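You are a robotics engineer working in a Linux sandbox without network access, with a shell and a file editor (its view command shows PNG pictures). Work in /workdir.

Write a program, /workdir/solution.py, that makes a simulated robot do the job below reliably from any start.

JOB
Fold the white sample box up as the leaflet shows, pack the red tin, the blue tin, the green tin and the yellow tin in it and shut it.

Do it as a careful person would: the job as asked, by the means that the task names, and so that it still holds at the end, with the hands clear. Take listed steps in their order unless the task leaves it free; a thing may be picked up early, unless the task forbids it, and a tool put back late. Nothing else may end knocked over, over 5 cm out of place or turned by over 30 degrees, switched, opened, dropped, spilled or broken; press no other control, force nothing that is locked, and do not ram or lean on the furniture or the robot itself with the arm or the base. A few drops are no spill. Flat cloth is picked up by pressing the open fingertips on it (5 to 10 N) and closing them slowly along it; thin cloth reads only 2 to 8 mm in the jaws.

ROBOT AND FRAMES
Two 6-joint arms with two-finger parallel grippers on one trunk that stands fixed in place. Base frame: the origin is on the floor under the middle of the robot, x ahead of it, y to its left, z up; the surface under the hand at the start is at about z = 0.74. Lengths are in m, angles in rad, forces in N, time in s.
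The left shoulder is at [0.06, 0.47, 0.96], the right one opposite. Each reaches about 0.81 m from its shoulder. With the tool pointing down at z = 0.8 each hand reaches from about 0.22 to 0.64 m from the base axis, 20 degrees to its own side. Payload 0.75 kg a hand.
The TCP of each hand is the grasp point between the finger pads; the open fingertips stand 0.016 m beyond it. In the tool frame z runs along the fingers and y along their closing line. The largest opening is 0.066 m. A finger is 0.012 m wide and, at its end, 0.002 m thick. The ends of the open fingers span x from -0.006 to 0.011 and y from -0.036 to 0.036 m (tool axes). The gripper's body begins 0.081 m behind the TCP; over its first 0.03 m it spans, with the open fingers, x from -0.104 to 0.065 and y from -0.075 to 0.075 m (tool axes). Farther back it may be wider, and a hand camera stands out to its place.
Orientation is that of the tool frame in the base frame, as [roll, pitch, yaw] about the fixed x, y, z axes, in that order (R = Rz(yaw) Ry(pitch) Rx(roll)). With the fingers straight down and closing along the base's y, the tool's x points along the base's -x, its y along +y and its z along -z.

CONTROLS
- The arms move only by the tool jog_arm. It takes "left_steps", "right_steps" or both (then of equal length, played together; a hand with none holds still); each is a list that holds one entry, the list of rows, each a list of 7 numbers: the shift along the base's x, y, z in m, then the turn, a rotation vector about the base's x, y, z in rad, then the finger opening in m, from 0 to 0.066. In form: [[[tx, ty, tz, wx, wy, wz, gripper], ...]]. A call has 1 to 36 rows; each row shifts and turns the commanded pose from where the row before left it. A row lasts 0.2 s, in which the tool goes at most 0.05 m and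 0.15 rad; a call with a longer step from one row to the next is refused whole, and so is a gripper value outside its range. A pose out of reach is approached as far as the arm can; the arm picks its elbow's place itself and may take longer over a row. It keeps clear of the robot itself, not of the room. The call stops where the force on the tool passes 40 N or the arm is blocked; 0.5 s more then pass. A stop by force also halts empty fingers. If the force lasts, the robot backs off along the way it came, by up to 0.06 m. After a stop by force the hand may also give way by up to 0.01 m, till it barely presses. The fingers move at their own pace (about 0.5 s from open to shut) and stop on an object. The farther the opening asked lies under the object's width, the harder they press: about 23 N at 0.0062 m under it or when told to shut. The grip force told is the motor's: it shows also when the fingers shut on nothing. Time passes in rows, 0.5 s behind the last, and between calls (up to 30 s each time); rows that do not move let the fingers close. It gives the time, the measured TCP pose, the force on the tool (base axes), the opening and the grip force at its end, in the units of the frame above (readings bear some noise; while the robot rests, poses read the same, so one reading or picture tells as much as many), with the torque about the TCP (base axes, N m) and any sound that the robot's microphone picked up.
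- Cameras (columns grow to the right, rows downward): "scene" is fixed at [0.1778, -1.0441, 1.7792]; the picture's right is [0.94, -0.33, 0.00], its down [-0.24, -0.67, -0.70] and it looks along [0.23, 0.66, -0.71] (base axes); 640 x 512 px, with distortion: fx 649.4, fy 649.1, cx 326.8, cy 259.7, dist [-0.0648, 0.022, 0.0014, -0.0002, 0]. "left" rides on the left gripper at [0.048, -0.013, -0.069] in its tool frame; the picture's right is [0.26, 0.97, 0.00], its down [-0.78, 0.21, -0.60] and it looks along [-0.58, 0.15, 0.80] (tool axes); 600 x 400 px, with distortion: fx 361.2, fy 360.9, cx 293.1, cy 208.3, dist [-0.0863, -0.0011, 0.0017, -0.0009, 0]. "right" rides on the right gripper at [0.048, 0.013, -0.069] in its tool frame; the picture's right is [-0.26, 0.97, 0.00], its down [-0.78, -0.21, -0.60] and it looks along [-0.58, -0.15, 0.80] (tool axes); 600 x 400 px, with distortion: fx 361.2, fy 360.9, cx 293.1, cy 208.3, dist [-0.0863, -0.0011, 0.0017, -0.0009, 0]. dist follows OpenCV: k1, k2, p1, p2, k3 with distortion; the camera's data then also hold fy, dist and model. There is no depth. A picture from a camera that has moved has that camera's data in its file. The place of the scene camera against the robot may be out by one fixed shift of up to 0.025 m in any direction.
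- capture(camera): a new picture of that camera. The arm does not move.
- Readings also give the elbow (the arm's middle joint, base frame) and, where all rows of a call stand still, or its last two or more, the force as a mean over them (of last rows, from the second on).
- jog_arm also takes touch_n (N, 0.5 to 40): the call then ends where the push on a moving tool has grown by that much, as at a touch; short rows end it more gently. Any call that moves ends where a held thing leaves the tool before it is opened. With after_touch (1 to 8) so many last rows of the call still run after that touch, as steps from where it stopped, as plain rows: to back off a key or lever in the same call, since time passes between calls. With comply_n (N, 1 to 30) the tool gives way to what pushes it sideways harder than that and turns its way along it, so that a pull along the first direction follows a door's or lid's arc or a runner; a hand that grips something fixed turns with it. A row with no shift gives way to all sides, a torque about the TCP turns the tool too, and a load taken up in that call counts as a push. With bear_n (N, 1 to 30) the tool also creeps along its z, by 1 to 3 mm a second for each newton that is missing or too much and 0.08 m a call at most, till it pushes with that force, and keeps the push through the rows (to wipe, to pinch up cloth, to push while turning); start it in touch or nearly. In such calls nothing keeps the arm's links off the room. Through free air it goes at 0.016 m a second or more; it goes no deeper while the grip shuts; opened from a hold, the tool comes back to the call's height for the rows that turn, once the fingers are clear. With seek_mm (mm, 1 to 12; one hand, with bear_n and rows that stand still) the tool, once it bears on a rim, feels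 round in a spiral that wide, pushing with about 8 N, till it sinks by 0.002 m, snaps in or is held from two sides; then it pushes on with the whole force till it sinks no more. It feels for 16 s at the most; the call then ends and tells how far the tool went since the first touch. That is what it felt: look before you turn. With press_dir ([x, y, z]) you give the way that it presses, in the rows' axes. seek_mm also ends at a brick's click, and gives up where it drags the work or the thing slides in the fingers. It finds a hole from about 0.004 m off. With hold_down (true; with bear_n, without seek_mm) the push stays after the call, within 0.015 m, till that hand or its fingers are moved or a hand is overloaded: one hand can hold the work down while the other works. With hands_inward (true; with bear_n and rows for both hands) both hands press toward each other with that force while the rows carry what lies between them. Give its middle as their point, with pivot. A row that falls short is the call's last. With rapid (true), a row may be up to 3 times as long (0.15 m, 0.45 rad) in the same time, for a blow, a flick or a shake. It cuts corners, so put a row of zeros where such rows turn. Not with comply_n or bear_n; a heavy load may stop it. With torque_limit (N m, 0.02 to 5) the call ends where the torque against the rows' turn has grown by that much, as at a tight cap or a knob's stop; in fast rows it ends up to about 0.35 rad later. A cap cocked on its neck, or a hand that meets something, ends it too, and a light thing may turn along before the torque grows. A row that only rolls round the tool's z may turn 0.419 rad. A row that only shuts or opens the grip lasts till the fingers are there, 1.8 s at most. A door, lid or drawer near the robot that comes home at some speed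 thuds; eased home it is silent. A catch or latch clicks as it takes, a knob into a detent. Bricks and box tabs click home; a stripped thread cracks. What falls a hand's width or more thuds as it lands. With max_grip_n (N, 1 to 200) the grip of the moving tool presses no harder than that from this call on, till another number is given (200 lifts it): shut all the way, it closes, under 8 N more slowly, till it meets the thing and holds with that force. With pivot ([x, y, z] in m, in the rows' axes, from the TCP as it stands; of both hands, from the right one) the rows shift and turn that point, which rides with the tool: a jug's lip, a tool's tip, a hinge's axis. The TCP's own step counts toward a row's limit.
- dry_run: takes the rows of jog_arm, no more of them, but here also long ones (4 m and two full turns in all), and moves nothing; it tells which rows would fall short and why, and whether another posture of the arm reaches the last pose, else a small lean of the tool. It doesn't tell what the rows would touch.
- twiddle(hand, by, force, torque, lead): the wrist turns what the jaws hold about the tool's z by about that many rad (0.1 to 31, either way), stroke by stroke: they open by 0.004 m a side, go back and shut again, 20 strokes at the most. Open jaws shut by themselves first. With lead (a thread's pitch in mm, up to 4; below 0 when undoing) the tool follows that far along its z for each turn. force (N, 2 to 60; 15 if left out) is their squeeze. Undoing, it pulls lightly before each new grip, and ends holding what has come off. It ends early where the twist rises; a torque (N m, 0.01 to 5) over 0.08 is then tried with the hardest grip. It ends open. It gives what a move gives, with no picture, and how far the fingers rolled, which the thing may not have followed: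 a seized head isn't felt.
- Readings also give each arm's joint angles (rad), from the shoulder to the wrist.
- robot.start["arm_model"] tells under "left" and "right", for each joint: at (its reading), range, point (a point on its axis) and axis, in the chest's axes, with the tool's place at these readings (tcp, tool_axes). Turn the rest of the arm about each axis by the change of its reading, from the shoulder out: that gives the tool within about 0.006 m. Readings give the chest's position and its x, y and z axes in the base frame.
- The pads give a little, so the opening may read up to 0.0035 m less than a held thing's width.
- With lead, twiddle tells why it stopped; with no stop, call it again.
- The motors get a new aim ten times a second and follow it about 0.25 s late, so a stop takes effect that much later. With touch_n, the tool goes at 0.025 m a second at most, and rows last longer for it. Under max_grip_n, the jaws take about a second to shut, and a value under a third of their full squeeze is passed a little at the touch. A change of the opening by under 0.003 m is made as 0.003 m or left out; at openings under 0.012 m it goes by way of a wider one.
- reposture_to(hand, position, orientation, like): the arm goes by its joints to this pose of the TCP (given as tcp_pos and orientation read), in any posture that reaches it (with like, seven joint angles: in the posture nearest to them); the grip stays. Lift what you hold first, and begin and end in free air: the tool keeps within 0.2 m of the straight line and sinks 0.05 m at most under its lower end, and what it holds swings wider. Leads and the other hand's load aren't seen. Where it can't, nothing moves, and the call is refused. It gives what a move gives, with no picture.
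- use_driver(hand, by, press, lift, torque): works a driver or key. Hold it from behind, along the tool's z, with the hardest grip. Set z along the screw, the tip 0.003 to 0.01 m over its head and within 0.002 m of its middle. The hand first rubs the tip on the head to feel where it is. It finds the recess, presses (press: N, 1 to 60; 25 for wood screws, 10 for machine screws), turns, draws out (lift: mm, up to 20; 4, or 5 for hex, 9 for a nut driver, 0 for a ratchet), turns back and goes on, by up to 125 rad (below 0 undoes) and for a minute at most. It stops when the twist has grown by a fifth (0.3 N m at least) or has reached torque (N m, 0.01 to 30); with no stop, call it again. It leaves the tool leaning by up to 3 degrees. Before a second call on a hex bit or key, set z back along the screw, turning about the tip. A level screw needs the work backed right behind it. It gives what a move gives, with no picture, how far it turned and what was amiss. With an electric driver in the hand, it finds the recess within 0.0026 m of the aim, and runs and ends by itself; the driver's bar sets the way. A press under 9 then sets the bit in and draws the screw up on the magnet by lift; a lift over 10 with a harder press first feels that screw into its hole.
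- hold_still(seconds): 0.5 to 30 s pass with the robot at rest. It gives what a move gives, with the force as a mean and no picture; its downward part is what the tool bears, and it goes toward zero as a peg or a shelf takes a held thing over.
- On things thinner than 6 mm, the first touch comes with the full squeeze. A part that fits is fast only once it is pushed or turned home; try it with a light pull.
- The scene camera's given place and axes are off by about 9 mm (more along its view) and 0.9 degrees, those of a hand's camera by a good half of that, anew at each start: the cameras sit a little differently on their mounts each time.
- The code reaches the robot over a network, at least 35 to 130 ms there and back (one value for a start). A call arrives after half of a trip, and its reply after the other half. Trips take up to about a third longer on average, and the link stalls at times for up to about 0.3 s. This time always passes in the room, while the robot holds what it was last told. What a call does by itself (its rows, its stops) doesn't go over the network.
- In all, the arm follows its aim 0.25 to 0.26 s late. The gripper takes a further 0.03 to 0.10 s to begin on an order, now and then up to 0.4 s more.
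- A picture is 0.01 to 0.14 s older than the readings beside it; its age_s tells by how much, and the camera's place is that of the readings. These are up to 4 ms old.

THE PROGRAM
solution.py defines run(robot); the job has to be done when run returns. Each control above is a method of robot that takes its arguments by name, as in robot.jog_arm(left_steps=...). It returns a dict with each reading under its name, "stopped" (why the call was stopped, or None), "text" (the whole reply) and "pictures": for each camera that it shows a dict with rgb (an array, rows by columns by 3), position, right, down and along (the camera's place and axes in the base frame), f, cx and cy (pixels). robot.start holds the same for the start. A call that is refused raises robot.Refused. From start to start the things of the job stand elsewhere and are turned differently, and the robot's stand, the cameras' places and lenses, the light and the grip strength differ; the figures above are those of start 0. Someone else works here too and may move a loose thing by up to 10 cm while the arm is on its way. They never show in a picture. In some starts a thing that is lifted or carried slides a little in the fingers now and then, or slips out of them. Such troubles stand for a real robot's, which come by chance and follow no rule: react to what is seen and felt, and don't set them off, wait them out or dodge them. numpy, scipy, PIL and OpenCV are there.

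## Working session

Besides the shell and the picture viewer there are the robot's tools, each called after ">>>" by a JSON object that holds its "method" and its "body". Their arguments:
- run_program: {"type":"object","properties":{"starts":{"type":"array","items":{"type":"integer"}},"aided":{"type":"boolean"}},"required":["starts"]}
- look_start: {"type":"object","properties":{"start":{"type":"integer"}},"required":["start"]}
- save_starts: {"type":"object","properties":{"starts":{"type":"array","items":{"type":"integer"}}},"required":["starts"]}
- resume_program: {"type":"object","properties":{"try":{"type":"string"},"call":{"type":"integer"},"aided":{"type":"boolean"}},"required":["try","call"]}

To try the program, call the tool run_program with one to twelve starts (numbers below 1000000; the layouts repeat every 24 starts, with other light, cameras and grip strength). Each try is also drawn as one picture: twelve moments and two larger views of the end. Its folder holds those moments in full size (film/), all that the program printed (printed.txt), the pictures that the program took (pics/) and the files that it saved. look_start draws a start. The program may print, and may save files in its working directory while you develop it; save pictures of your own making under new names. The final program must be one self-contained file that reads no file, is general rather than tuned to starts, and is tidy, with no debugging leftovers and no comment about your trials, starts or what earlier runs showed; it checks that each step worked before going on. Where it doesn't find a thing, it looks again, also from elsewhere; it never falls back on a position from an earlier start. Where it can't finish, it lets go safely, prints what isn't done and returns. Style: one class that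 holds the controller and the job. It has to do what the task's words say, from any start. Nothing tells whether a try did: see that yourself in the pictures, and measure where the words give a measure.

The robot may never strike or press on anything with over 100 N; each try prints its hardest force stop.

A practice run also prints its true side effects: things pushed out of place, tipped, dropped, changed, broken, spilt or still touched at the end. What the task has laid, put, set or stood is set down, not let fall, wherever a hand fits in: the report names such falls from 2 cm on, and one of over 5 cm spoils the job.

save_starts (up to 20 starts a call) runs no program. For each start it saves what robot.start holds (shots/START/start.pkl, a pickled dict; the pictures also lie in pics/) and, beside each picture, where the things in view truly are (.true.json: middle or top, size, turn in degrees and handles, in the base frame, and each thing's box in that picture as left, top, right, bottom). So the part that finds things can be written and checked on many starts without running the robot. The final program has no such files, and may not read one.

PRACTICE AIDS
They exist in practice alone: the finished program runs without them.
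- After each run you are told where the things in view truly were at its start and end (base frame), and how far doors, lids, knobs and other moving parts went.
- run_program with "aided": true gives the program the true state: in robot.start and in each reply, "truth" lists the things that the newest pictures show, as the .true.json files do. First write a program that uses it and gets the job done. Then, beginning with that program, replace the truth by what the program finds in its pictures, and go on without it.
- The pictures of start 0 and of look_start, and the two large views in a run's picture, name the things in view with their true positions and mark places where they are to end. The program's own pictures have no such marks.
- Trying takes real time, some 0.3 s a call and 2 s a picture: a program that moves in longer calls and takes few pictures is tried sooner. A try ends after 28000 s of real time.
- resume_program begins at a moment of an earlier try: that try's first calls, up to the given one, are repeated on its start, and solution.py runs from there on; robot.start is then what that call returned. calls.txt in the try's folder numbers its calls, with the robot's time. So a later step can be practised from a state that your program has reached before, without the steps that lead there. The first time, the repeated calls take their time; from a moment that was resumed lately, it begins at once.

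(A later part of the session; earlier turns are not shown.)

>>> {"method": "run_program", "body": {"starts": [1,10,24,31,36,37,38,39,40,42,43,47], "aided": true}}

```text
start 1: the program crashed; ended at 1502 s after 468 calls; force stops 0; side effects: none; picture: runs/054_start1/film.png
truly, at the start (base frame, m): white sample box middle [0.413, -0.017, 0.741], turned 22.0 degrees; red tin middle [0.554, -0.224, 0.754], turned 93.0 degrees; white sample box inside top [0.412, -0.015, 0.743], turned 22.0 degrees; blue tin middle [0.478, -0.244, 0.754], turned 102.0 degrees; green tin middle [0.403, -0.264, 0.754], turned 111.0 degrees; yellow tin middle [0.328, -0.284, 0.754], turned 120.0 degrees; white sample box back wall middle [0.375, 0.077, 0.741], turned to -0.0 degrees (shut 90.0, open 0.0); white sample box left back ear middle [0.273, 0.036, 0.741], turned to 0.0 degrees (shut 90.0, open 0.0); white sample box lid middle [0.34, 0.167, 0.741], turned to -0.0 degrees (shut 90.0, open 0.0); white sample box left side middle [0.31, -0.058, 0.741], turned to 0.0 degrees (shut 90.0, open 0.0); white sample box left lid wing middle [0.244, 0.131, 0.741], turned to 0.0 degrees (shut 90.0, open 0.0); white sample box right back ear middle [0.479, 0.118, 0.741], turned to 0.0 degrees (shut 90.0, open 0.0); white sample box right side middle [0.516, 0.024, 0.741], turned to 0.0 degrees (shut 90.0, open 0.0); white sample box right lid wing middle [0.433, 0.207, 0.741], turned to 0.0 degrees (shut 90.0, open 0.0); green cloth middle [0.46, -0.464, 0.758], its own corners [[0.438, -0.356, 0.741], [0.443, -0.473, 0.745], [0.451, -0.629, 0.741], [0.55, -0.395, 0.741]], 38% lying open; white sample box front wall middle [0.45, -0.111, 0.741], turned to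 -0.0 degrees (shut 90.0, open 0.0)
truly, at the end (base frame, m): white sample box middle [0.405, -0.003, 0.741], turned 1.0 degrees; red tin middle [0.554, -0.224, 0.754], turned 93.0 degrees; white sample box inside top [0.405, -0.002, 0.743], turned 1.0 degrees; blue tin middle [0.478, -0.244, 0.754], turned 102.0 degrees; green tin middle [0.403, -0.264, 0.754], turned 111.0 degrees; yellow tin middle [0.328, -0.284, 0.754], turned 120.0 degrees; tin carrier middle [0.441, -0.254, 0.743], turned 105.0 degrees; white sample box wall top middle [0.406, -0.082, 0.781], turned to 81.2 degrees (shut 90.0, open 0.0); white sample box front wall middle [0.406, -0.085, 0.761], turned to 89.3 degrees (shut 90.0, open 0.0); white sample box inner wall middle [0.406, -0.078, 0.762], turned to 97.6 degrees (shut 90.0, open 0.0); white sample box left lid wing middle [0.318, 0.15, 0.831], turned to 99.0 degrees (shut 90.0, open 0.0); white sample box right side middle [0.497, -0.002, 0.761], turned to 89.9 degrees (shut 90.0, open 0.0); white sample box lid flap middle [0.401, 0.202, 0.892], turned to 65.9 degrees (shut 90.0, open 0.0); green cloth middle [0.46, -0.464, 0.758], its own corners [[0.438, -0.356, 0.741], [0.443, -0.473, 0.745], [0.451, -0.629, 0.741], [0.55, -0.395, 0.741]], 38% lying open; blue work t-shirt middle [0.716, -0.019, 0.772], its own corners (two of the hem, then the upper outer ends) [[0.788, 0.0, 0.741], [0.579, -0.011, 0.744], [0.613, 0.035, 0.742], [0.711, 0.027, 0.741]], the middle of its top edge [0.655, 0.077, 0.742], 15% lying open; white sample box lid middle [0.402, 0.161, 0.819], turned to 22.8 degrees (shut 90.0, open 0.0)
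truly, parts that move: white sample box back wall turns from 90 (shut) to 0 (open) degrees: -0 at the start, -0 to 90.6 on the way, 28.1 at the end; white sample box left back ear turns from 90 (shut) to 0 (open) degrees: 0 at the start, -77.6 to 149.1 on the way, 84.9 at the end; white sample box lid turns from 90 (shut) to 0 (open) degrees: -0 at the start, -0 to 44.2 on the way, 22.8 at the end; white sample box left side turns from 90 (shut) to 0 (open) degrees: 0 at the start, 0 to 160.2 on the way, 90 at the end; white sample box left lid wing turns from 90 (shut) to 0 (open) degrees: 0 at the start, 0 to 172 on the way, 99 at the end; white sample box right back ear turns from 90 (shut) to 0 (open) degrees: 0 at the start, -69.4 to 149 on the way, 85.4 at the end; white sample box right side turns from 90 (shut) to 0 (open) degrees: 0 at the start, 0 to 157.8 on the way, 89.9 at the end; white sample box right lid wing turns from 90 (shut) to 0 (open) degrees: 0 at the start, 0 to 172 on the way, 98.7 at the end
mode 1
264 heard click, click
410 LETGO the red tin is not in its place in the box []
ath>.Unfinished: the red tin is not in its place in the box

During handling of the above exception, another exception occurred:

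Traceback (most recent call last): 1996, in run 2010, in exp 1992, in job 1861, in do 1756, in pack_tin
<run_path>.Unfinished: the red tin is not in its place in the box

 0@0 1@32 2@34 3@94 4@109 5@118 6@142 7@166 8@190 9@200 10@219 11@229 12@271 13@306 14@324 15@342 16@352 17@355
468  box [405, -3, 741] y1 t0 back?=28 beL?=85 lid?=23 sL?=90 wL=99 beR?=85 sR=90 wR?=99 front=89 flap=66 feL=90 inner=98 rim=81 feR=90
== end @468 t=1502
Traceback (most recent call last):
  File "solution.py", line 1998, in run
    finally: print(getattr(s,'marks','')); s.tell(); s.mark('end'); s.save()
                                                                    ~~~~~~^^
  File "solution.py", line 1987, in save
    pickle.dump(s.log,open('log.pkl','wb')); pickle.dump(s.states,open('states.pkl','wb')); open('notes.txt','w').write('\n'.join(s.notes)+'\n')
                                             ~~~~~~~~~~~^^^^^^^^^^^^^^^^^^^^^^^^^^^^^^^^^^
AttributeError: Can't get local object 'exp.<locals>.squeeze'

start 10: the program crashed; ended at 1556 s after 462 calls; force stops 0; side effects: none; picture: runs/054_start10/film.png
truly, at the start (base frame, m): white sample box middle [0.436, -0.008, 0.741], turned 18.0 degrees; red tin middle [0.339, -0.298, 0.754], turned -96.0 degrees; white sample box inside top [0.436, -0.007, 0.743], turned 18.0 degrees; blue tin middle [0.417, -0.29, 0.754], turned -87.0 degrees; green tin middle [0.494, -0.281, 0.754], turned -78.0 degrees; yellow tin middle [0.572, -0.272, 0.754], turned -69.0 degrees; white sample box left back ear middle [0.3, 0.054, 0.741], turned to 0.0 degrees (shut 90.0, open 0.0); white sample box back wall middle [0.406, 0.088, 0.741], turned to -0.0 degrees (shut 90.0, open 0.0); white sample box left side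 middle [0.33, -0.042, 0.741], turned to 0.0 degrees (shut 90.0, open 0.0); white sample box left lid wing middle [0.279, 0.151, 0.741], turned to 0.0 degrees (shut 90.0, open 0.0); white sample box lid middle [0.377, 0.18, 0.741], turned to -0.0 degrees (shut 90.0, open 0.0); white sample box left front ear middle [0.362, -0.14, 0.741], turned to -0.0 degrees (shut 90.0, open 0.0); tin carrier middle [0.455, -0.285, 0.743], turned -84.0 degrees; white sample box right back ear middle [0.512, 0.121, 0.741], turned to 0.0 degrees (shut 90.0, open 0.0); white sample box front wall middle [0.467, -0.105, 0.741], turned to -0.0 degrees (shut 90.0, open 0.0); green cloth middle [0.46, -0.464, 0.758], its own corners [[0.438, -0.356, 0.741], [0.443, -0.473, 0.745], [0.451, -0.629, 0.741], [0.55, -0.395, 0.741]], 38% lying open
truly, at the end (base frame, m): white sample box inside top [0.402, -0.008, 0.743], turned 2.0 degrees; folded blue t-shirt middle [0.486, 0.473, 0.769], turned -89.0 degrees; green cloth middle [0.46, -0.464, 0.758], its own corners [[0.438, -0.356, 0.741], [0.443, -0.473, 0.745], [0.451, -0.629, 0.741], [0.55, -0.395, 0.741]], 38% lying open; folded blue t-shirt middle [0.492, 0.477, 0.749], turned -91.0 degrees; tin carrier middle [0.455, -0.285, 0.743], turned -84.0 degrees; white sample box wall top middle [0.404, -0.088, 0.781], turned to 80.5 degrees (shut 90.0, open 0.0); white sample box front wall middle [0.404, -0.091, 0.761], turned to 89.3 degrees (shut 90.0, open 0.0); white sample box inner wall middle [0.404, -0.084, 0.762], turned to 98.3 degrees (shut 90.0, open 0.0); white sample box back wall middle [0.399, 0.073, 0.761], turned to 87.0 degrees (shut 90.0, open 0.0); white sample box lid flap middle [0.404, -0.079, 0.759], turned to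 84.0 degrees (shut 90.0, open 0.0)
truly, parts that move: white sample box left back ear turns from 90 (shut) to 0 (open) degrees: 0 at the start, -75.9 to 148.9 on the way, 89.3 at the end; white sample box back wall turns from 90 (shut) to 0 (open) degrees: -0 at the start, -0 to 90.7 on the way, 87 at the end; white sample box left side turns from 90 (shut) to 0 (open) degrees: 0 at the start, 0 to 159.7 on the way, 90.1 at the end; white sample box left lid wing turns from 90 (shut) to 0 (open) degrees: 0 at the start, 0 to 172 on the way, 94.9 at the end; white sample box lid turns from 90 (shut) to 0 (open) degrees: -0 at the start, -0 to 95.5 on the way, 95.5 at the end; white sample box left front ear turns from 90 (shut) to 0 (open) degrees: -0 at the start, -75.9 to 148 on the way, 89.5 at the end; white sample box right back ear turns from 90 (shut) to 0 (open) degrees: 0 at the start, -71.2 to 148.6 on the way, 89.3 at the end; white sample box front wall turns from 90 (shut) to 0 (open) degrees: -0 at the start, -0.1 to 90 on the way, 89.3 at the end
mode 1
264 heard click, click
 0@0 1@35 2@37 3@103 4@118 5@127 6@152 7@169 8@188 9@198 10@217 11@227 12@271 13@308 14@335 15@353 16@363 17@366 18@384 19@401 20@419 21@437 22@461
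462  box [402, -9, 741] y2 t0 beL=89 back=87 sL?=90 wL?=95 lid?=96 feL=90 beR?=89 front=89 sR?=90 rim=80 flap?=84 wR?=100 inner=98 feR?=90
== end @462 t=1556
Traceback (most recent call last):
  File "solution.py", line 1998, in run
    finally: print(getattr(s,'marks','')); s.tell(); s.mark('end'); s.save()
                                                                    ~~~~~~^^
  File "solution.py", line 1987, in save
    pickle.dump(s.log,open('log.pkl','wb')); pickle.dump(s.states,open('states.pkl','wb')); open('notes.txt','w').write('\n'.join(s.notes)+'\n')
                                             ~~~~~~~~~~~^^^^^^^^^^^^^^^^^^^^^^^^^^^^^^^^^^
AttributeError: Can't get local object 'exp.<locals>.squeeze'

start 24: the program crashed; ended at 1542 s after 466 calls; force stops 0; side effects: none; picture: runs/054_start24/film.png
truly, at the start (base frame, m): white sample box middle [0.427, 0.019, 0.741], turned 24.0 degrees; red tin middle [0.343, -0.239, 0.754], turned -101.0 degrees; white sample box inside top [0.426, 0.021, 0.743], turned 24.0 degrees; blue tin middle [0.421, -0.238, 0.754], turned -92.0 degrees; green tin middle [0.499, -0.237, 0.754], turned -83.0 degrees; yellow tin middle [0.577, -0.236, 0.754], turned -74.0 degrees; white sample box left side middle [0.326, -0.027, 0.741], turned to 0.0 degrees (shut 90.0, open 0.0); white sample box left back ear middle [0.285, 0.065, 0.741], turned to 0.0 degrees (shut 90.0, open 0.0); white sample box back wall middle [0.385, 0.111, 0.741], turned to -0.0 degrees (shut 90.0, open 0.0); white sample box left front ear middle [0.368, -0.12, 0.741], turned to 0.0 degrees (shut 90.0, open 0.0); white sample box front wall middle [0.469, -0.073, 0.741], turned to -0.0 degrees (shut 90.0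, open 0.0); white sample box left lid wing middle [0.252, 0.159, 0.741], turned to 0.0 degrees (shut 90.0, open 0.0); white sample box lid middle [0.346, 0.199, 0.741], turned to -0.0 degrees (shut 90.0, open 0.0); tin carrier middle [0.46, -0.237, 0.743], turned -89.0 degrees; white sample box right side middle [0.528, 0.065, 0.741], turned to 0.0 degrees (shut 90.0, open 0.0); white sample box wall top middle [0.478, -0.094, 0.741], turned to -0.0 degrees (shut 90.0, open 0.0)
truly, at the end (base frame, m): white sample box inside top [0.405, 0.0, 0.743], turned 1.0 degrees; green cloth middle [0.51, -0.464, 0.758], its own corners [[0.488, -0.356, 0.741], [0.493, -0.473, 0.745], [0.501, -0.629, 0.741], [0.6, -0.396, 0.741]], 38% lying open; folded blue t-shirt middle [0.537, 0.472, 0.769], turned -89.0 degrees; tin carrier middle [0.46, -0.237, 0.743], turned -89.0 degrees; folded blue t-shirt middle [0.542, 0.477, 0.749], turned -91.0 degrees; white sample box wall top middle [0.406, -0.08, 0.781], turned to 79.8 degrees (shut 90.0, open 0.0); white sample box back wall middle [0.404, 0.081, 0.761], turned to 86.9 degrees (shut 90.0, open 0.0); white sample box front wall middle [0.406, -0.084, 0.761], turned to 89.3 degrees (shut 90.0, open 0.0); white sample box inner wall middle [0.406, -0.077, 0.763], turned to 99.0 degrees (shut 90.0, open 0.0); white sample box lid flap middle [0.406, -0.072, 0.759], turned to 84.1 degrees (shut 90.0, open 0.0)
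truly, parts that move: white sample box left side turns from 90 (shut) to 0 (open) degrees: 0 at the start, 0 to 159.9 on the way, 90 at the end; white sample box left back ear turns from 90 (shut) to 0 (open) degrees: 0 at the start, -76.6 to 148.9 on the way, 89.3 at the end; white sample box back wall turns from 90 (shut) to 0 (open) degrees: -0 at the start, -0 to 90.7 on the way, 86.9 at the end; white sample box left front ear turns from 90 (shut) to 0 (open) degrees: 0 at the start, -76.6 to 148.9 on the way, 89.5 at the end; white sample box front wall turns from 90 (shut) to 0 (open) degrees: -0 at the start, -0.1 to 90.6 on the way, 89.3 at the end; white sample box left lid wing turns from 90 (shut) to 0 (open) degrees: 0 at the start, 0 to 161.1 on the way, 90.7 at the end; white sample box lid turns from 90 (shut) to 0 (open) degrees: -0 at the start, -0.1 to 95.3 on the way, 95.3 at the end; white sample box right side turns from 90 (shut) to 0 (open) degrees: 0 at the start, 0 to 158.2 on the way, 89.9 at the end
mode 2
258 PERC d[-1, -2] -0.3 *front=43/46 *inner=222/70
265 heard click, click
 0@0 1@34 2@36 3@102 4@124 5@133 6@158 7@175 8@194 9@204 10@223 11@233 12@272 13@312 14@335 15@353 16@365 17@368 18@386 19@405 20@423 21@441 22@465
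466  box [405, -2, 741] y1 t0 sL?=90 beL=89 back=87 feL=90 front=89 wL?=91 lid?=95 sR?=90 rim=80 beR?=89 flap?=84 wR?=97 feR?=90 inner=99
== end @466 t=1542
Traceback (most recent call last):
  File "solution.py", line 1998, in run
    finally: print(getattr(s,'marks','')); s.tell(); s.mark('end'); s.save()
                                                                    ~~~~~~^^
  File "solution.py", line 1987, in save
    pickle.dump(s.log,open('log.pkl','wb')); pickle.dump(s.states,open('states.pkl','wb')); open('notes.txt','w').write('\n'.join(s.notes)+'\n')
                                             ~~~~~~~~~~~^^^^^^^^^^^^^^^^^^^^^^^^^^^^^^^^^^
AttributeError: Can't get local object 'exp.<locals>.squeeze'

start 31: the program crashed; ended at 1655 s after 487 calls; force stops 2, the hardest at 40 N; side effects: none; picture: runs/054_start31/film.png
truly, at the start (base frame, m): white sample box middle [0.433, 0.072, 0.741], turned 1.0 degrees; red tin middle [0.402, -0.24, 0.754], turned -100.0 degrees; white sample box inside top [0.433, 0.074, 0.743], turned 1.0 degrees; blue tin middle [0.479, -0.237, 0.754], turned -91.0 degrees; green tin middle [0.557, -0.234, 0.754], turned -82.0 degrees; yellow tin middle [0.635, -0.231, 0.754], turned -73.0 degrees; tin carrier middle [0.518, -0.235, 0.743], turned -88.0 degrees; green cloth middle [0.51, -0.414, 0.758], its own corners [[0.488, -0.306, 0.741], [0.493, -0.423, 0.745], [0.501, -0.579, 0.741], [0.6, -0.346, 0.741]], 38% lying open; white sample box left side middle [0.321, 0.07, 0.741], turned to 0.0 degrees (shut 90.0, open 0.0); white sample box left front ear middle [0.324, -0.032, 0.741], turned to -0.0 degrees (shut 90.0, open 0.0); white sample box inner wall middle [0.436, -0.074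, 0.741], turned to -0.0 degrees (shut 90.0, open 0.0); white sample box wall top middle [0.436, -0.052, 0.741], turned to -0.0 degrees (shut 90.0, open 0.0); white sample box left back ear middle [0.32, 0.17, 0.741], turned to 0.0 degrees (shut 90.0, open 0.0); white sample box front wall middle [0.435, -0.029, 0.741], turned to -0.0 degrees (shut 90.0, open 0.0); white sample box back wall middle [0.43, 0.174, 0.741], turned to -0.0 degrees (shut 90.0, open 0.0); white sample box right front ear middle [0.546, -0.027, 0.741], turned to -0.0 degrees (shut 90.0, open 0.0)
truly, at the end (base frame, m): white sample box inside top [0.392, 0.003, 0.743], turned -1.0 degrees; green cloth middle [0.51, -0.414, 0.758], its own corners [[0.488, -0.306, 0.741], [0.493, -0.423, 0.745], [0.501, -0.579, 0.741], [0.6, -0.346, 0.741]], 38% lying open; folded blue t-shirt middle [0.537, 0.522, 0.769], turned -89.0 degrees; folded blue t-shirt middle [0.542, 0.527, 0.749], turned -91.0 degrees; tin carrier middle [0.518, -0.235, 0.743], turned -88.0 degrees; white sample box wall top middle [0.391, -0.077, 0.781], turned to 79.9 degrees (shut 90.0, open 0.0); white sample box back wall middle [0.393, 0.084, 0.761], turned to 87.0 degrees (shut 90.0, open 0.0); white sample box front wall middle [0.391, -0.08, 0.761], turned to 89.3 degrees (shut 90.0, open 0.0); white sample box inner wall middle [0.391, -0.073, 0.763], turned to 98.9 degrees (shut 90.0, open 0.0); white sample box lid flap middle [0.391, -0.069, 0.759], turned to 84.1 degrees (shut 90.0, open 0.0)
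truly, parts that move: white sample box left side turns from 90 (shut) to 0 (open) degrees: 0 at the start, 0 to 159.8 on the way, 90 at the end; white sample box left front ear turns from 90 (shut) to 0 (open) degrees: -0 at the start, -76.1 to 148.5 on the way, 89.5 at the end; white sample box inner wall turns from 90 (shut) to 0 (open) degrees: -0 at the start, -0 to 108.6 on the way, 98.9 at the end; white sample box wall top turns from 90 (shut) to 0 (open) degrees: -0 at the start, -0 to 91.5 on the way, 79.9 at the end; white sample box left back ear turns from 90 (shut) to 0 (open) degrees: 0 at the start, -76.1 to 149.4 on the way, 89.3 at the end; white sample box front wall turns from 90 (shut) to 0 (open) degrees: -0 at the start, -0 to 90.7 on the way, 89.3 at the end; white sample box back wall turns from 90 (shut) to 0 (open) degrees: -0 at the start, -0 to 90.6 on the way, 87 at the end; white sample box right front ear turns from 90 (shut) to 0 (open) degrees: -0 at the start, -65.2 to 148.1 on the way, 89.5 at the end
mode 1
112 STOP row 14 (right hand): the force on the tool passed
122 STOP row 14 (right hand): the force on the tool passed
283 heard click, click
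 0@0 1@34 2@40 3@101 4@138 5@147 6@172 7@190 8@209 9@219 10@238 11@248 12@290 13@334 14@357 15@377 16@389 17@392 18@410 19@427 20@445 21@463 22@486
487  box [392, 1, 741] y-1 t0 sL?=90 feL=90 inner=99 rim=80 beL=89 front=89 back=87 feR?=90 wL?=90 flap?=84 lid?=95 wR?=99 beR?=89 sR?=90
== end @487 t=1655
Traceback (most recent call last):
  File "solution.py", line 1998, in run
    finally: print(getattr(s,'marks','')); s.tell(); s.mark('end'); s.save()
                                                                    ~~~~~~^^
  File "solution.py", line 1987, in save
    pickle.dump(s.log,open('log.pkl','wb')); pickle.dump(s.states,open('states.pkl','wb')); open('notes.txt','w').write('\n'.join(s.notes)+'\n')
                                             ~~~~~~~~~~~^^^^^^^^^^^^^^^^^^^^^^^^^^^^^^^^^^
AttributeError: Can't get local object 'exp.<locals>.squeeze'

start 36: the program crashed; ended at 1532 s after 453 calls; force stops 0; side effects: none; picture: runs/054_start36/film.png
truly, at the start (base frame, m): white sample box middle [0.365, -0.013, 0.741], turned -7.0 degrees; red tin middle [0.348, -0.279, 0.754], turned -93.0 degrees; white sample box inside top [0.365, -0.012, 0.743], turned -7.0 degrees; blue tin middle [0.425, -0.267, 0.754], turned -84.0 degrees; green tin middle [0.502, -0.255, 0.754], turned -75.0 degrees; white sample box back wall middle [0.377, 0.087, 0.741], turned to -0.0 degrees (shut 90.0, open 0.0); white sample box left side middle [0.254, 0.0, 0.741], turned to 0.0 degrees (shut 90.0, open 0.0); white sample box left back ear middle [0.267, 0.1, 0.741], turned to 0.0 degrees (shut 90.0, open 0.0); white sample box front wall middle [0.352, -0.114, 0.741], turned to -0.0 degrees (shut 90.0, open 0.0); white sample box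 right side middle [0.475, -0.027, 0.741], turned to 0.0 degrees (shut 90.0, open 0.0); green cloth middle [0.46, -0.464, 0.758], its own corners [[0.438, -0.356, 0.741], [0.443, -0.473, 0.745], [0.451, -0.629, 0.741], [0.55, -0.395, 0.741]], 38% lying open; white sample box right back ear middle [0.487, 0.073, 0.741], turned to 0.0 degrees (shut 90.0, open 0.0); white sample box wall top middle [0.349, -0.137, 0.741], turned to -0.0 degrees (shut 90.0, open 0.0); white sample box left front ear middle [0.242, -0.101, 0.741], turned to 0.0 degrees (shut 90.0, open 0.0); white sample box inner wall middle [0.346, -0.159, 0.741], turned to -0.0 degrees (shut 90.0, open 0.0); white sample box lid middle [0.389, 0.182, 0.741], turned to -0.0 degrees (shut 90.0, open 0.0)
truly, at the end (base frame, m): white sample box inside top [0.397, -0.005, 0.743], turned 1.0 degrees; green cloth middle [0.46, -0.464, 0.758], its own corners [[0.438, -0.356, 0.741], [0.443, -0.473, 0.745], [0.451, -0.629, 0.741], [0.55, -0.395, 0.741]], 38% lying open; folded blue t-shirt middle [0.486, 0.473, 0.769], turned -89.0 degrees; folded blue t-shirt middle [0.492, 0.477, 0.749], turned -91.0 degrees; tin carrier middle [0.464, -0.261, 0.743], turned -81.0 degrees; white sample box wall top middle [0.399, -0.085, 0.781], turned to 81.6 degrees (shut 90.0, open 0.0); white sample box front wall middle [0.399, -0.088, 0.761], turned to 89.3 degrees (shut 90.0, open 0.0); white sample box inner wall middle [0.399, -0.081, 0.762], turned to 97.2 degrees (shut 90.0, open 0.0); white sample box back wall middle [0.395, 0.076, 0.761], turned to 86.9 degrees (shut 90.0, open 0.0); white sample box lid flap middle [0.399, -0.076, 0.76], turned to 84.3 degrees (shut 90.0, open 0.0)
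truly, parts that move: white sample box back wall turns from 90 (shut) to 0 (open) degrees: -0 at the start, -0 to 90.7 on the way, 86.9 at the end; white sample box left side turns from 90 (shut) to 0 (open) degrees: 0 at the start, 0 to 159.9 on the way, 90 at the end; white sample box left back ear turns from 90 (shut) to 0 (open) degrees: 0 at the start, -76.7 to 150.2 on the way, 89.3 at the end; white sample box front wall turns from 90 (shut) to 0 (open) degrees: -0 at the start, -0.1 to 90 on the way, 89.3 at the end; white sample box right side turns from 90 (shut) to 0 (open) degrees: 0 at the start, 0 to 157.9 on the way, 89.9 at the end; white sample box right back ear turns from 90 (shut) to 0 (open) degrees: 0 at the start, -70.1 to 148.1 on the way, 89.3 at the end; white sample box wall top turns from 90 (shut) to 0 (open) degrees: -0 at the start, -0 to 97.7 on the way, 81.6 at the end; white sample box left front ear turns from 90 (shut) to 0 (open) degrees: 0 at the start, -76.7 to 148.6 on the way, 89.5 at the end
mode 0
253 heard click, click
 0@0 1@34 2@36 3@95 4@110 5@119 6@144 7@161 8@180 9@190 10@209 11@219 12@260 13@300 14@323 15@342 16@354 17@357 18@375 19@392 20@410 21@428 22@452
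453  box [397, -6, 741] y1 t0 back=87 sL?=90 beL=89 front=89 sR?=90 beR?=89 rim=82 feL=90 inner=97 lid?=95 feR?=90 flap?=84 wL?=91 wR?=98
== end @453 t=1532
Traceback (most recent call last):
  File "solution.py", line 1998, in run
    finally: print(getattr(s,'marks','')); s.tell(); s.mark('end'); s.save()
                                                                    ~~~~~~^^
  File "solution.py", line 1987, in save
    pickle.dump(s.log,open('log.pkl','wb')); pickle.dump(s.states,open('states.pkl','wb')); open('notes.txt','w').write('\n'.join(s.notes)+'\n')
                                             ~~~~~~~~~~~^^^^^^^^^^^^^^^^^^^^^^^^^^^^^^^^^^
AttributeError: Can't get local object 'exp.<locals>.squeeze'

start 37: the program crashed; ended at 1692 s after 496 calls; force stops 0; side effects: none; picture: runs/054_start37/film.png
truly, at the start (base frame, m): white sample box middle [0.487, -0.006, 0.741], turned -3.0 degrees; red tin middle [0.633, -0.277, 0.754], turned 69.0 degrees; white sample box inside top [0.487, -0.004, 0.743], turned -3.0 degrees; blue tin middle [0.556, -0.265, 0.754], turned 78.0 degrees; green tin middle [0.478, -0.253, 0.754], turned 87.0 degrees; yellow tin middle [0.401, -0.241, 0.754], turned 96.0 degrees; white sample box left side middle [0.376, 0.0, 0.741], turned to 0.0 degrees (shut 90.0, open 0.0); white sample box left back ear middle [0.381, 0.1, 0.741], turned to 0.0 degrees (shut 90.0, open 0.0); white sample box left front ear middle [0.371, -0.103, 0.741], turned to -0.0 degrees (shut 90.0, open 0.0); white sample box inner wall middle [0.48, -0.152, 0.741], turned to -0.0 degrees (shut 90.0, open 0.0); tin carrier middle [0.517, -0.259, 0.743], turned 81.0 degrees; white sample box left lid wing middle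 [0.395, 0.199, 0.741], turned to 0.0 degrees (shut 90.0, open 0.0); white sample box wall top middle [0.481, -0.13, 0.741], turned to -0.0 degrees (shut 90.0, open 0.0); white sample box back wall middle [0.492, 0.095, 0.741], turned to -0.0 degrees (shut 90.0, open 0.0); white sample box front wall middle [0.482, -0.107, 0.741], turned to -0.0 degrees (shut 90.0, open 0.0); white sample box lid middle [0.497, 0.191, 0.741], turned to -0.0 degrees (shut 90.0, open 0.0)
truly, at the end (base frame, m): white sample box inside top [0.395, -0.005, 0.743], turned -3.0 degrees; tin carrier middle [0.517, -0.259, 0.743], turned 81.0 degrees; green cloth middle [0.56, -0.464, 0.758], its own corners [[0.538, -0.356, 0.741], [0.543, -0.473, 0.745], [0.551, -0.629, 0.741], [0.65, -0.396, 0.741]], 38% lying open; folded blue t-shirt middle [0.587, 0.472, 0.769], turned -89.0 degrees; folded blue t-shirt middle [0.592, 0.477, 0.749], turned -91.0 degrees; white sample box wall top middle [0.391, -0.085, 0.781], turned to 80.5 degrees (shut 90.0, open 0.0); white sample box front wall middle [0.39, -0.088, 0.761], turned to 89.3 degrees (shut 90.0, open 0.0); white sample box inner wall middle [0.391, -0.081, 0.762], turned to 98.3 degrees (shut 90.0, open 0.0); white sample box lid flap middle [0.391, -0.076, 0.76], turned to 84.3 degrees (shut 90.0, open 0.0); white sample box back wall middle [0.4, 0.076, 0.761], turned to 86.9 degrees (shut 90.0, open 0.0)
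truly, parts that move: white sample box left side turns from 90 (shut) to 0 (open) degrees: 0 at the start, 0 to 159.7 on the way, 90.3 at the end; white sample box left back ear turns from 90 (shut) to 0 (open) degrees: 0 at the start, -75.8 to 149.6 on the way, 89.3 at the end; white sample box left front ear turns from 90 (shut) to 0 (open) degrees: -0 at the start, -75.8 to 148.7 on the way, 89.5 at the end; white sample box inner wall turns from 90 (shut) to 0 (open) degrees: -0 at the start, -0.6 to 109.3 on the way, 98.3 at the end; white sample box left lid wing turns from 90 (shut) to 0 (open) degrees: 0 at the start, 0 to 160.8 on the way, 91.3 at the end; white sample box wall top turns from 90 (shut) to 0 (open) degrees: -0 at the start, -0.7 to 97.7 on the way, 80.5 at the end; white sample box back wall turns from 90 (shut) to 0 (open) degrees: -0 at the start, -0 to 90.6 on the way, 86.9 at the end; white sample box front wall turns from 90 (shut) to 0 (open) degrees: -0 at the start, -0.1 to 90.6 on the way, 89.3 at the end
mode 3
282 PERC d[-1, -2] 0.1 *inner=161/147
292 heard click, click
 0@0 1@32 2@36 3@102 4@124 5@133 6@158 7@175 8@194 9@204 10@223 11@233 12@299 13@339 14@363 15@383 16@395 17@398 18@418 19@437 20@455 21@472 22@495
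496  box [395, -6, 741] y-3 t0 sL?=90 beL=89 feL=90 inner=98 wL?=91 rim=80 back?=87 front=89 lid?=95 flap=84 beR?=89 wR?=99 sR?=90 feR?=90
== end @496 t=1692
Traceback (most recent call last):
  File "solution.py", line 1998, in run
    finally: print(getattr(s,'marks','')); s.tell(); s.mark('end'); s.save()
                                                                    ~~~~~~^^
  File "solution.py", line 1987, in save
    pickle.dump(s.log,open('log.pkl','wb')); pickle.dump(s.states,open('states.pkl','wb')); open('notes.txt','w').write('\n'.join(s.notes)+'\n')
                                             ~~~~~~~~~~~^^^^^^^^^^^^^^^^^^^^^^^^^^^^^^^^^^
AttributeError: Can't get local object 'exp.<locals>.squeeze'

start 38: the program crashed; ended at 1569 s after 462 calls; force stops 0; side effects: none; picture: runs/054_start38/film.png
truly, at the start (base frame, m): white sample box middle [0.395, 0.016, 0.741], turned 19.0 degrees; red tin middle [0.36, -0.218, 0.754], turned -108.0 degrees; white sample box inside top [0.394, 0.018, 0.743], turned 19.0 degrees; blue tin middle [0.438, -0.226, 0.754], turned -99.0 degrees; green tin middle [0.515, -0.234, 0.754], turned -90.0 degrees; yellow tin middle [0.593, -0.243, 0.754], turned -81.0 degrees; green cloth middle [0.46, -0.414, 0.758], its own corners [[0.438, -0.306, 0.741], [0.443, -0.423, 0.745], [0.451, -0.579, 0.741], [0.55, -0.345, 0.741]], 38% lying open; white sample box left side middle [0.289, -0.02, 0.741], turned to 0.0 degrees (shut 90.0, open 0.0); white sample box left back ear middle [0.257, 0.076, 0.741], turned to 0.0 degrees (shut 90.0, open 0.0); tin carrier middle [0.477, -0.23, 0.743], turned -96.0 degrees; white sample box left front ear middle [0.322, -0.117, 0.741], turned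 to 0.0 degrees (shut 90.0, open 0.0); white sample box back wall middle [0.362, 0.112, 0.741], turned to -0.0 degrees (shut 90.0, open 0.0); white sample box front wall middle [0.427, -0.08, 0.741], turned to -0.0 degrees (shut 90.0, open 0.0); white sample box left lid wing middle [0.234, 0.173, 0.741], turned to 0.0 degrees (shut 90.0, open 0.0); white sample box wall top middle [0.434, -0.101, 0.741], turned to 0.0 degrees (shut 90.0, open 0.0); white sample box inner wall middle [0.442, -0.123, 0.741], turned to 0.0 degrees (shut 90.0, open 0.0)
truly, at the end (base frame, m): white sample box inside top [0.388, 0.005, 0.743], turned 1.0 degrees; green cloth middle [0.46, -0.414, 0.758], its own corners [[0.438, -0.306, 0.741], [0.443, -0.423, 0.745], [0.451, -0.579, 0.741], [0.55, -0.345, 0.741]], 38% lying open; folded blue t-shirt middle [0.486, 0.523, 0.769], turned -89.0 degrees; folded blue t-shirt middle [0.492, 0.527, 0.749], turned -91.0 degrees; tin carrier middle [0.477, -0.23, 0.743], turned -96.0 degrees; white sample box wall top middle [0.389, -0.076, 0.781], turned to 80.4 degrees (shut 90.0, open 0.0); white sample box back wall middle [0.387, 0.086, 0.761], turned to 86.9 degrees (shut 90.0, open 0.0); white sample box front wall middle [0.389, -0.079, 0.761], turned to 89.3 degrees (shut 90.0, open 0.0); white sample box inner wall middle [0.389, -0.072, 0.763], turned to 98.4 degrees (shut 90.0, open 0.0); white sample box lid flap middle [0.389, -0.067, 0.759], turned to 84.0 degrees (shut 90.0, open 0.0)
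truly, parts that move: white sample box left side turns from 90 (shut) to 0 (open) degrees: 0 at the start, 0 to 159.7 on the way, 90.2 at the end; white sample box left back ear turns from 90 (shut) to 0 (open) degrees: 0 at the start, -75.8 to 149.6 on the way, 89.3 at the end; white sample box left front ear turns from 90 (shut) to 0 (open) degrees: 0 at the start, -72.5 to 148.7 on the way, 89.5 at the end; white sample box back wall turns from 90 (shut) to 0 (open) degrees: -0 at the start, -0 to 90.7 on the way, 86.9 at the end; white sample box front wall turns from 90 (shut) to 0 (open) degrees: -0 at the start, -0 to 89.9 on the way, 89.3 at the end; white sample box left lid wing turns from 90 (shut) to 0 (open) degrees: 0 at the start, 0 to 172 on the way, 90.6 at the end; white sample box wall top turns from 90 (shut) to 0 (open) degrees: 0 at the start, 0 to 98 on the way, 80.4 at the end; white sample box inner wall turns from 90 (shut) to 0 (open) degrees: 0 at the start, 0 to 108.5 on the way, 98.4 at the end
mode 1
256 heard click, click
 0@0 1@34 2@36 3@96 4@113 5@122 6@147 7@164 8@182 9@192 10@211 11@221 12@263 13@307 14@330 15@351 16@363 17@366 18@384 19@401 20@419 21@437 22@461
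462  box [388, 3, 741] y1 t0 sL?=90 beL=89 feL=90 back=87 front=89 wL?=91 rim=80 inner=98 flap?=84 wR?=94 lid?=96 beR?=89 sR?=90 feR?=90
== end @462 t=1569
Traceback (most recent call last):
  File "solution.py", line 1998, in run
    finally: print(getattr(s,'marks','')); s.tell(); s.mark('end'); s.save()
                                                                    ~~~~~~^^
  File "solution.py", line 1987, in save
    pickle.dump(s.log,open('log.pkl','wb')); pickle.dump(s.states,open('states.pkl','wb')); open('notes.txt','w').write('\n'.join(s.notes)+'\n')
                                             ~~~~~~~~~~~^^^^^^^^^^^^^^^^^^^^^^^^^^^^^^^^^^
AttributeError: Can't get local object 'exp.<locals>.squeeze'

start 39: the program crashed; ended at 1899 s after 550 calls; force stops 1, the hardest at 40 N; side effects: none; picture: runs/054_start39/film.png
truly, at the start (base frame, m): white sample box middle [0.465, -0.024, 0.743], turned -5.0 degrees; red tin middle [0.307, -0.259, 0.754], turned -97.0 degrees; white sample box inside top [0.465, -0.023, 0.744], turned -5.0 degrees; blue tin middle [0.385, -0.252, 0.754], turned -88.0 degrees; green tin middle [0.462, -0.245, 0.754], turned -79.0 degrees; yellow tin middle [0.54, -0.238, 0.754], turned -70.0 degrees; white sample box left side middle [0.354, -0.015, 0.742], turned to 0.0 degrees (shut 90.0, open 0.0); white sample box left back ear middle [0.363, 0.085, 0.742], turned to -0.0 degrees (shut 90.0, open 0.0); white sample box left front ear middle [0.346, -0.117, 0.742], turned to 0.1 degrees (shut 90.0, open 0.0); white sample box back wall middle [0.474, 0.076, 0.743], turned to -0.1 degrees (shut 90.0, open 0.0); green cloth middle [0.46, -0.464, 0.758], its own corners [[0.438, -0.356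, 0.741], [0.443, -0.473, 0.745], [0.451, -0.629, 0.741], [0.55, -0.396, 0.741]], 38% lying open; white sample box left lid wing middle [0.381, 0.183, 0.742], turned to 0.0 degrees (shut 90.0, open 0.0); white sample box front wall middle [0.457, -0.125, 0.742], turned to -0.0 degrees (shut 90.0, open 0.0); white sample box wall top middle [0.455, -0.148, 0.742], turned to -0.0 degrees (shut 90.0, open 0.0); white sample box inner wall middle [0.453, -0.171, 0.742], turned to -0.0 degrees (shut 90.0, open 0.0); white sample box lid middle [0.482, 0.172, 0.742], turned to -0.1 degrees (shut 90.0, open 0.0)
truly, at the end (base frame, m): white sample box inside top [0.406, -0.004, 0.743], turned 1.0 degrees; folded blue t-shirt middle [0.487, 0.473, 0.769], turned -89.0 degrees; green cloth middle [0.46, -0.464, 0.758], its own corners [[0.438, -0.356, 0.741], [0.443, -0.473, 0.745], [0.451, -0.629, 0.741], [0.55, -0.396, 0.741]], 38% lying open; folded blue t-shirt middle [0.492, 0.477, 0.749], turned -91.0 degrees; tin carrier middle [0.424, -0.248, 0.743], turned -85.0 degrees; white sample box wall top middle [0.408, -0.084, 0.781], turned to 80.9 degrees (shut 90.0, open 0.0); white sample box back wall middle [0.404, 0.077, 0.761], turned to 87.0 degrees (shut 90.0, open 0.0); white sample box front wall middle [0.408, -0.088, 0.761], turned to 89.3 degrees (shut 90.0, open 0.0); white sample box inner wall middle [0.408, -0.081, 0.762], turned to 97.9 degrees (shut 90.0, open 0.0); white sample box lid flap middle [0.408, -0.076, 0.759], turned to 84.0 degrees (shut 90.0, open 0.0)
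truly, parts that move: white sample box left side turns from 90 (shut) to 0 (open) degrees: 0 at the start, 0 to 159.8 on the way, 90 at the end; white sample box left back ear turns from 90 (shut) to 0 (open) degrees: -0 at the start, -76.1 to 149.3 on the way, 89.3 at the end; white sample box left front ear turns from 90 (shut) to 0 (open) degrees: 0.1 at the start, -76.1 to 148.2 on the way, 89.5 at the end; white sample box back wall turns from 90 (shut) to 0 (open) degrees: -0.1 at the start, -0.6 to 90.7 on the way, 87 at the end; white sample box left lid wing turns from 90 (shut) to 0 (open) degrees: 0 at the start, 0 to 172 on the way, 98 at the end; white sample box front wall turns from 90 (shut) to 0 (open) degrees: -0 at the start, -0.4 to 90.7 on the way, 89.3 at the end; white sample box wall top turns from 90 (shut) to 0 (open) degrees: -0 at the start, -0 to 97.3 on the way, 80.9 at the end; white sample box inner wall turns from 90 (shut) to 0 (open) degrees: -0 at the start, -0 to 108.5 on the way, 97.9 at the end
mode 2
77 STOP row 7 (left hand): the force on the tool passed i
190 LETGO the left side does not come off the table []
355 heard click, click
 0@0 1@35 2@37 3@130 4@145 5@222 6@246 7@263 8@281 9@291 10@310 11@320 12@362 13@397 14@422 15@439 16@449 17@452 18@470 19@489 20@507 21@525 22@549
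550  box [406, -6, 741] y1 t0 sL?=90 beL=89 feL=90 back=87 wL?=98 front=89 rim=81 inner=98 lid?=95 flap?=84 wR?=93 beR?=89 sR?=90 feR?=90
== end @550 t=1899
Traceback (most recent call last):
  File "solution.py", line 1998, in run
    finally: print(getattr(s,'marks','')); s.tell(); s.mark('end'); s.save()
                                                                    ~~~~~~^^
  File "solution.py", line 1987, in save
    pickle.dump(s.log,open('log.pkl','wb')); pickle.dump(s.states,open('states.pkl','wb')); open('notes.txt','w').write('\n'.join(s.notes)+'\n')
                                             ~~~~~~~~~~~^^^^^^^^^^^^^^^^^^^^^^^^^^^^^^^^^^
AttributeError: Can't get local object 'exp.<locals>.squeeze'

start 40: the program crashed; ended at 1948 s after 554 calls; force stops 1, the hardest at 40 N; side effects: none; picture: runs/054_start40/film.png
truly, at the start (base frame, m): white sample box middle [0.406, 0.062, 0.742], turned -46.0 degrees; red tin middle [0.301, -0.256, 0.754], turned -100.0 degrees; white sample box inside top [0.407, 0.063, 0.744], turned -46.0 degrees; blue tin middle [0.379, -0.253, 0.754], turned -91.0 degrees; green tin middle [0.457, -0.25, 0.754], turned -82.0 degrees; yellow tin middle [0.535, -0.247, 0.754], turned -73.0 degrees; white sample box left front ear middle [0.255, 0.069, 0.742], turned to 0.1 degrees (shut 90.0, open 0.0); white sample box front wall middle [0.333, -0.009, 0.742], turned to -0.0 degrees (shut 90.0, open 0.0); white sample box wall top middle [0.317, -0.025, 0.742], turned to 0.0 degrees (shut 90.0, open 0.0); white sample box inner wall middle [0.301, -0.041, 0.742], turned to 0.0 degrees (shut 90.0, open 0.0); white sample box left side middle [0.328, 0.141, 0.742], turned to 0.0 degrees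 (shut 90.0, open 0.0); tin carrier middle [0.418, -0.252, 0.743], turned -88.0 degrees; white sample box right front ear middle [0.41, -0.089, 0.742], turned to -0.0 degrees (shut 90.0, open 0.0); white sample box right side middle [0.483, -0.018, 0.743], turned to -0.0 degrees (shut 90.0, open 0.0); green cloth middle [0.46, -0.464, 0.758], its own corners [[0.438, -0.356, 0.741], [0.443, -0.473, 0.745], [0.451, -0.629, 0.741], [0.55, -0.396, 0.741]], 38% lying open; white sample box left back ear middle [0.4, 0.211, 0.742], turned to -0.0 degrees (shut 90.0, open 0.0)
truly, at the end (base frame, m): white sample box inside top [0.393, -0.001, 0.743], turned -1.0 degrees; green cloth middle [0.46, -0.464, 0.758], its own corners [[0.438, -0.356, 0.741], [0.443, -0.473, 0.745], [0.451, -0.629, 0.741], [0.55, -0.396, 0.741]], 38% lying open; folded blue t-shirt middle [0.487, 0.473, 0.769], turned -89.0 degrees; tin carrier middle [0.418, -0.252, 0.743], turned -88.0 degrees; folded blue t-shirt middle [0.492, 0.477, 0.749], turned -91.0 degrees; white sample box wall top middle [0.391, -0.082, 0.781], turned to 80.6 degrees (shut 90.0, open 0.0); white sample box front wall middle [0.391, -0.085, 0.761], turned to 89.3 degrees (shut 90.0, open 0.0); white sample box inner wall middle [0.391, -0.078, 0.762], turned to 98.2 degrees (shut 90.0, open 0.0); white sample box back wall middle [0.394, 0.079, 0.761], turned to 87.0 degrees (shut 90.0, open 0.0); white sample box lid flap middle [0.392, -0.073, 0.759], turned to 84.1 degrees (shut 90.0, open 0.0); leaflet middle [0.713, -0.393, 0.873], turned -89.0 degrees
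truly, parts that move: white sample box left front ear turns from 90 (shut) to 0 (open) degrees: 0.1 at the start, -76.2 to 147.8 on the way, 89.5 at the end; white sample box front wall turns from 90 (shut) to 0 (open) degrees: -0 at the start, -0.1 to 90.4 on the way, 89.3 at the end; white sample box wall top turns from 90 (shut) to 0 (open) degrees: 0 at the start, 0 to 97.9 on the way, 80.6 at the end; white sample box inner wall turns from 90 (shut) to 0 (open) degrees: 0 at the start, 0 to 110.5 on the way, 98.2 at the end; white sample box left side turns from 90 (shut) to 0 (open) degrees: 0 at the start, 0 to 159.8 on the way, 89.9 at the end; white sample box right front ear turns from 90 (shut) to 0 (open) degrees: -0 at the start, -65.3 to 148.5 on the way, 89.5 at the end; white sample box right side turns from 90 (shut) to 0 (open) degrees: -0 at the start, -0 to 158.2 on the way, 89.9 at the end; white sample box left back ear turns from 90 (shut) to 0 (open) degrees: -0 at the start, -76.2 to 148.1 on the way, 89.3 at the end
mode 0
256 heard click, click
286 STOP row 3 (left hand): the force on the tool passed i
295 PERC d[1, -1] 0.3 *lid=49/63 *flap=-30/-48
353 PERC unrecognised
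  why (joints, room, card, arm): [117, 26, 46, 74, 24, -7, 66, 62, 8] at [39, 15, 0, 1, 39, 10, 15, 15, 15]
  why (joints, room, card, arm): [117, 25, 48, 74, 23, 110, 66, 62, 0] at [39, 15, 0, 1, 39, 1, 15, 15, 15]
406 LETGO the left hand has no room for its work ['achieve', 'twist_flap', 'twist', 'perform', 'choose']
413 PERC d[1, 1] 0.0 *flap=-20/-62
423 left hand out of reach, row 21 (row 21: the arm would meet the robot's body; short by 0.006 m and 0.087 rad)
508 STOP row 5 (right hand): the held thing left the tool;
 0@0 1@31 2@33 3@99 4@114 5@123 6@148 7@165 8@184 9@194 10@212 11@222 12@263 13@325 14@353 15@403 16@440 17@443 18@461 19@478 20@496 21@529 22@553
554  box [393, -3, 741] y-1 t0 feL=90 front=89 rim=81 inner=98 sL?=90 feR?=90 sR?=90 beL=89 wL?=98 lid?=95 back=87 beR?=89 wR?=96 flap?=84
== end @554 t=1948
Traceback (most recent call last):
  File "solution.py", line 1998, in run
    finally: print(getattr(s,'marks','')); s.tell(); s.mark('end'); s.save()
                                                                    ~~~~~~^^
  File "solution.py", line 1987, in save
    pickle.dump(s.log,open('log.pkl','wb')); pickle.dump(s.states,open('states.pkl','wb')); open('notes.txt','w').write('\n'.join(s.notes)+'\n')
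                                             ~~~~~~~~~~~^^^^^^^^^^^^^^^^^^^^^^^^^^^^^^^^^^
AttributeError: Can't get local object 'exp.<locals>.squeeze'

start 42: the program crashed; ended at 1513 s after 476 calls; force stops 0; side effects: none; picture: runs/054_start42/film.png
truly, at the start (base frame, m): white sample box middle [0.467, 0.011, 0.741], turned 6.0 degrees; red tin middle [0.596, -0.253, 0.754], turned 88.0 degrees; white sample box inside top [0.467, 0.012, 0.743], turned 6.0 degrees; blue tin middle [0.519, -0.267, 0.754], turned 97.0 degrees; green tin middle [0.442, -0.28, 0.754], turned 106.0 degrees; yellow tin middle [0.365, -0.294, 0.754], turned 115.0 degrees; white sample box left side middle [0.357, -0.002, 0.741], turned to 0.0 degrees (shut 90.0, open 0.0); white sample box left back ear middle [0.346, 0.098, 0.741], turned to 0.0 degrees (shut 90.0, open 0.0); green cloth middle [0.51, -0.464, 0.758], its own corners [[0.488, -0.356, 0.741], [0.493, -0.473, 0.745], [0.501, -0.629, 0.741], [0.6, -0.396, 0.741]], 38% lying open; white sample box left front ear middle [0.369, -0.103, 0.741], turned to -0.0 degrees (shut 90.0, open 0.0); white sample box back wall middle [0.456, 0.111, 0.741], turned to -0.0 degrees (shut 90.0, open 0.0); tin carrier middle [0.481, -0.274, 0.743], turned 100.0 degrees; white sample box front wall middle [0.479, -0.09, 0.741], turned to -0.0 degrees (shut 90.0, open 0.0); white sample box left lid wing middle [0.344, 0.198, 0.741], turned to 0.0 degrees (shut 90.0, open 0.0); white sample box wall top middle [0.481, -0.113, 0.741], turned to -0.0 degrees (shut 90.0, open 0.0); white sample box inner wall middle [0.484, -0.135, 0.741], turned to -0.0 degrees (shut 90.0, open 0.0)
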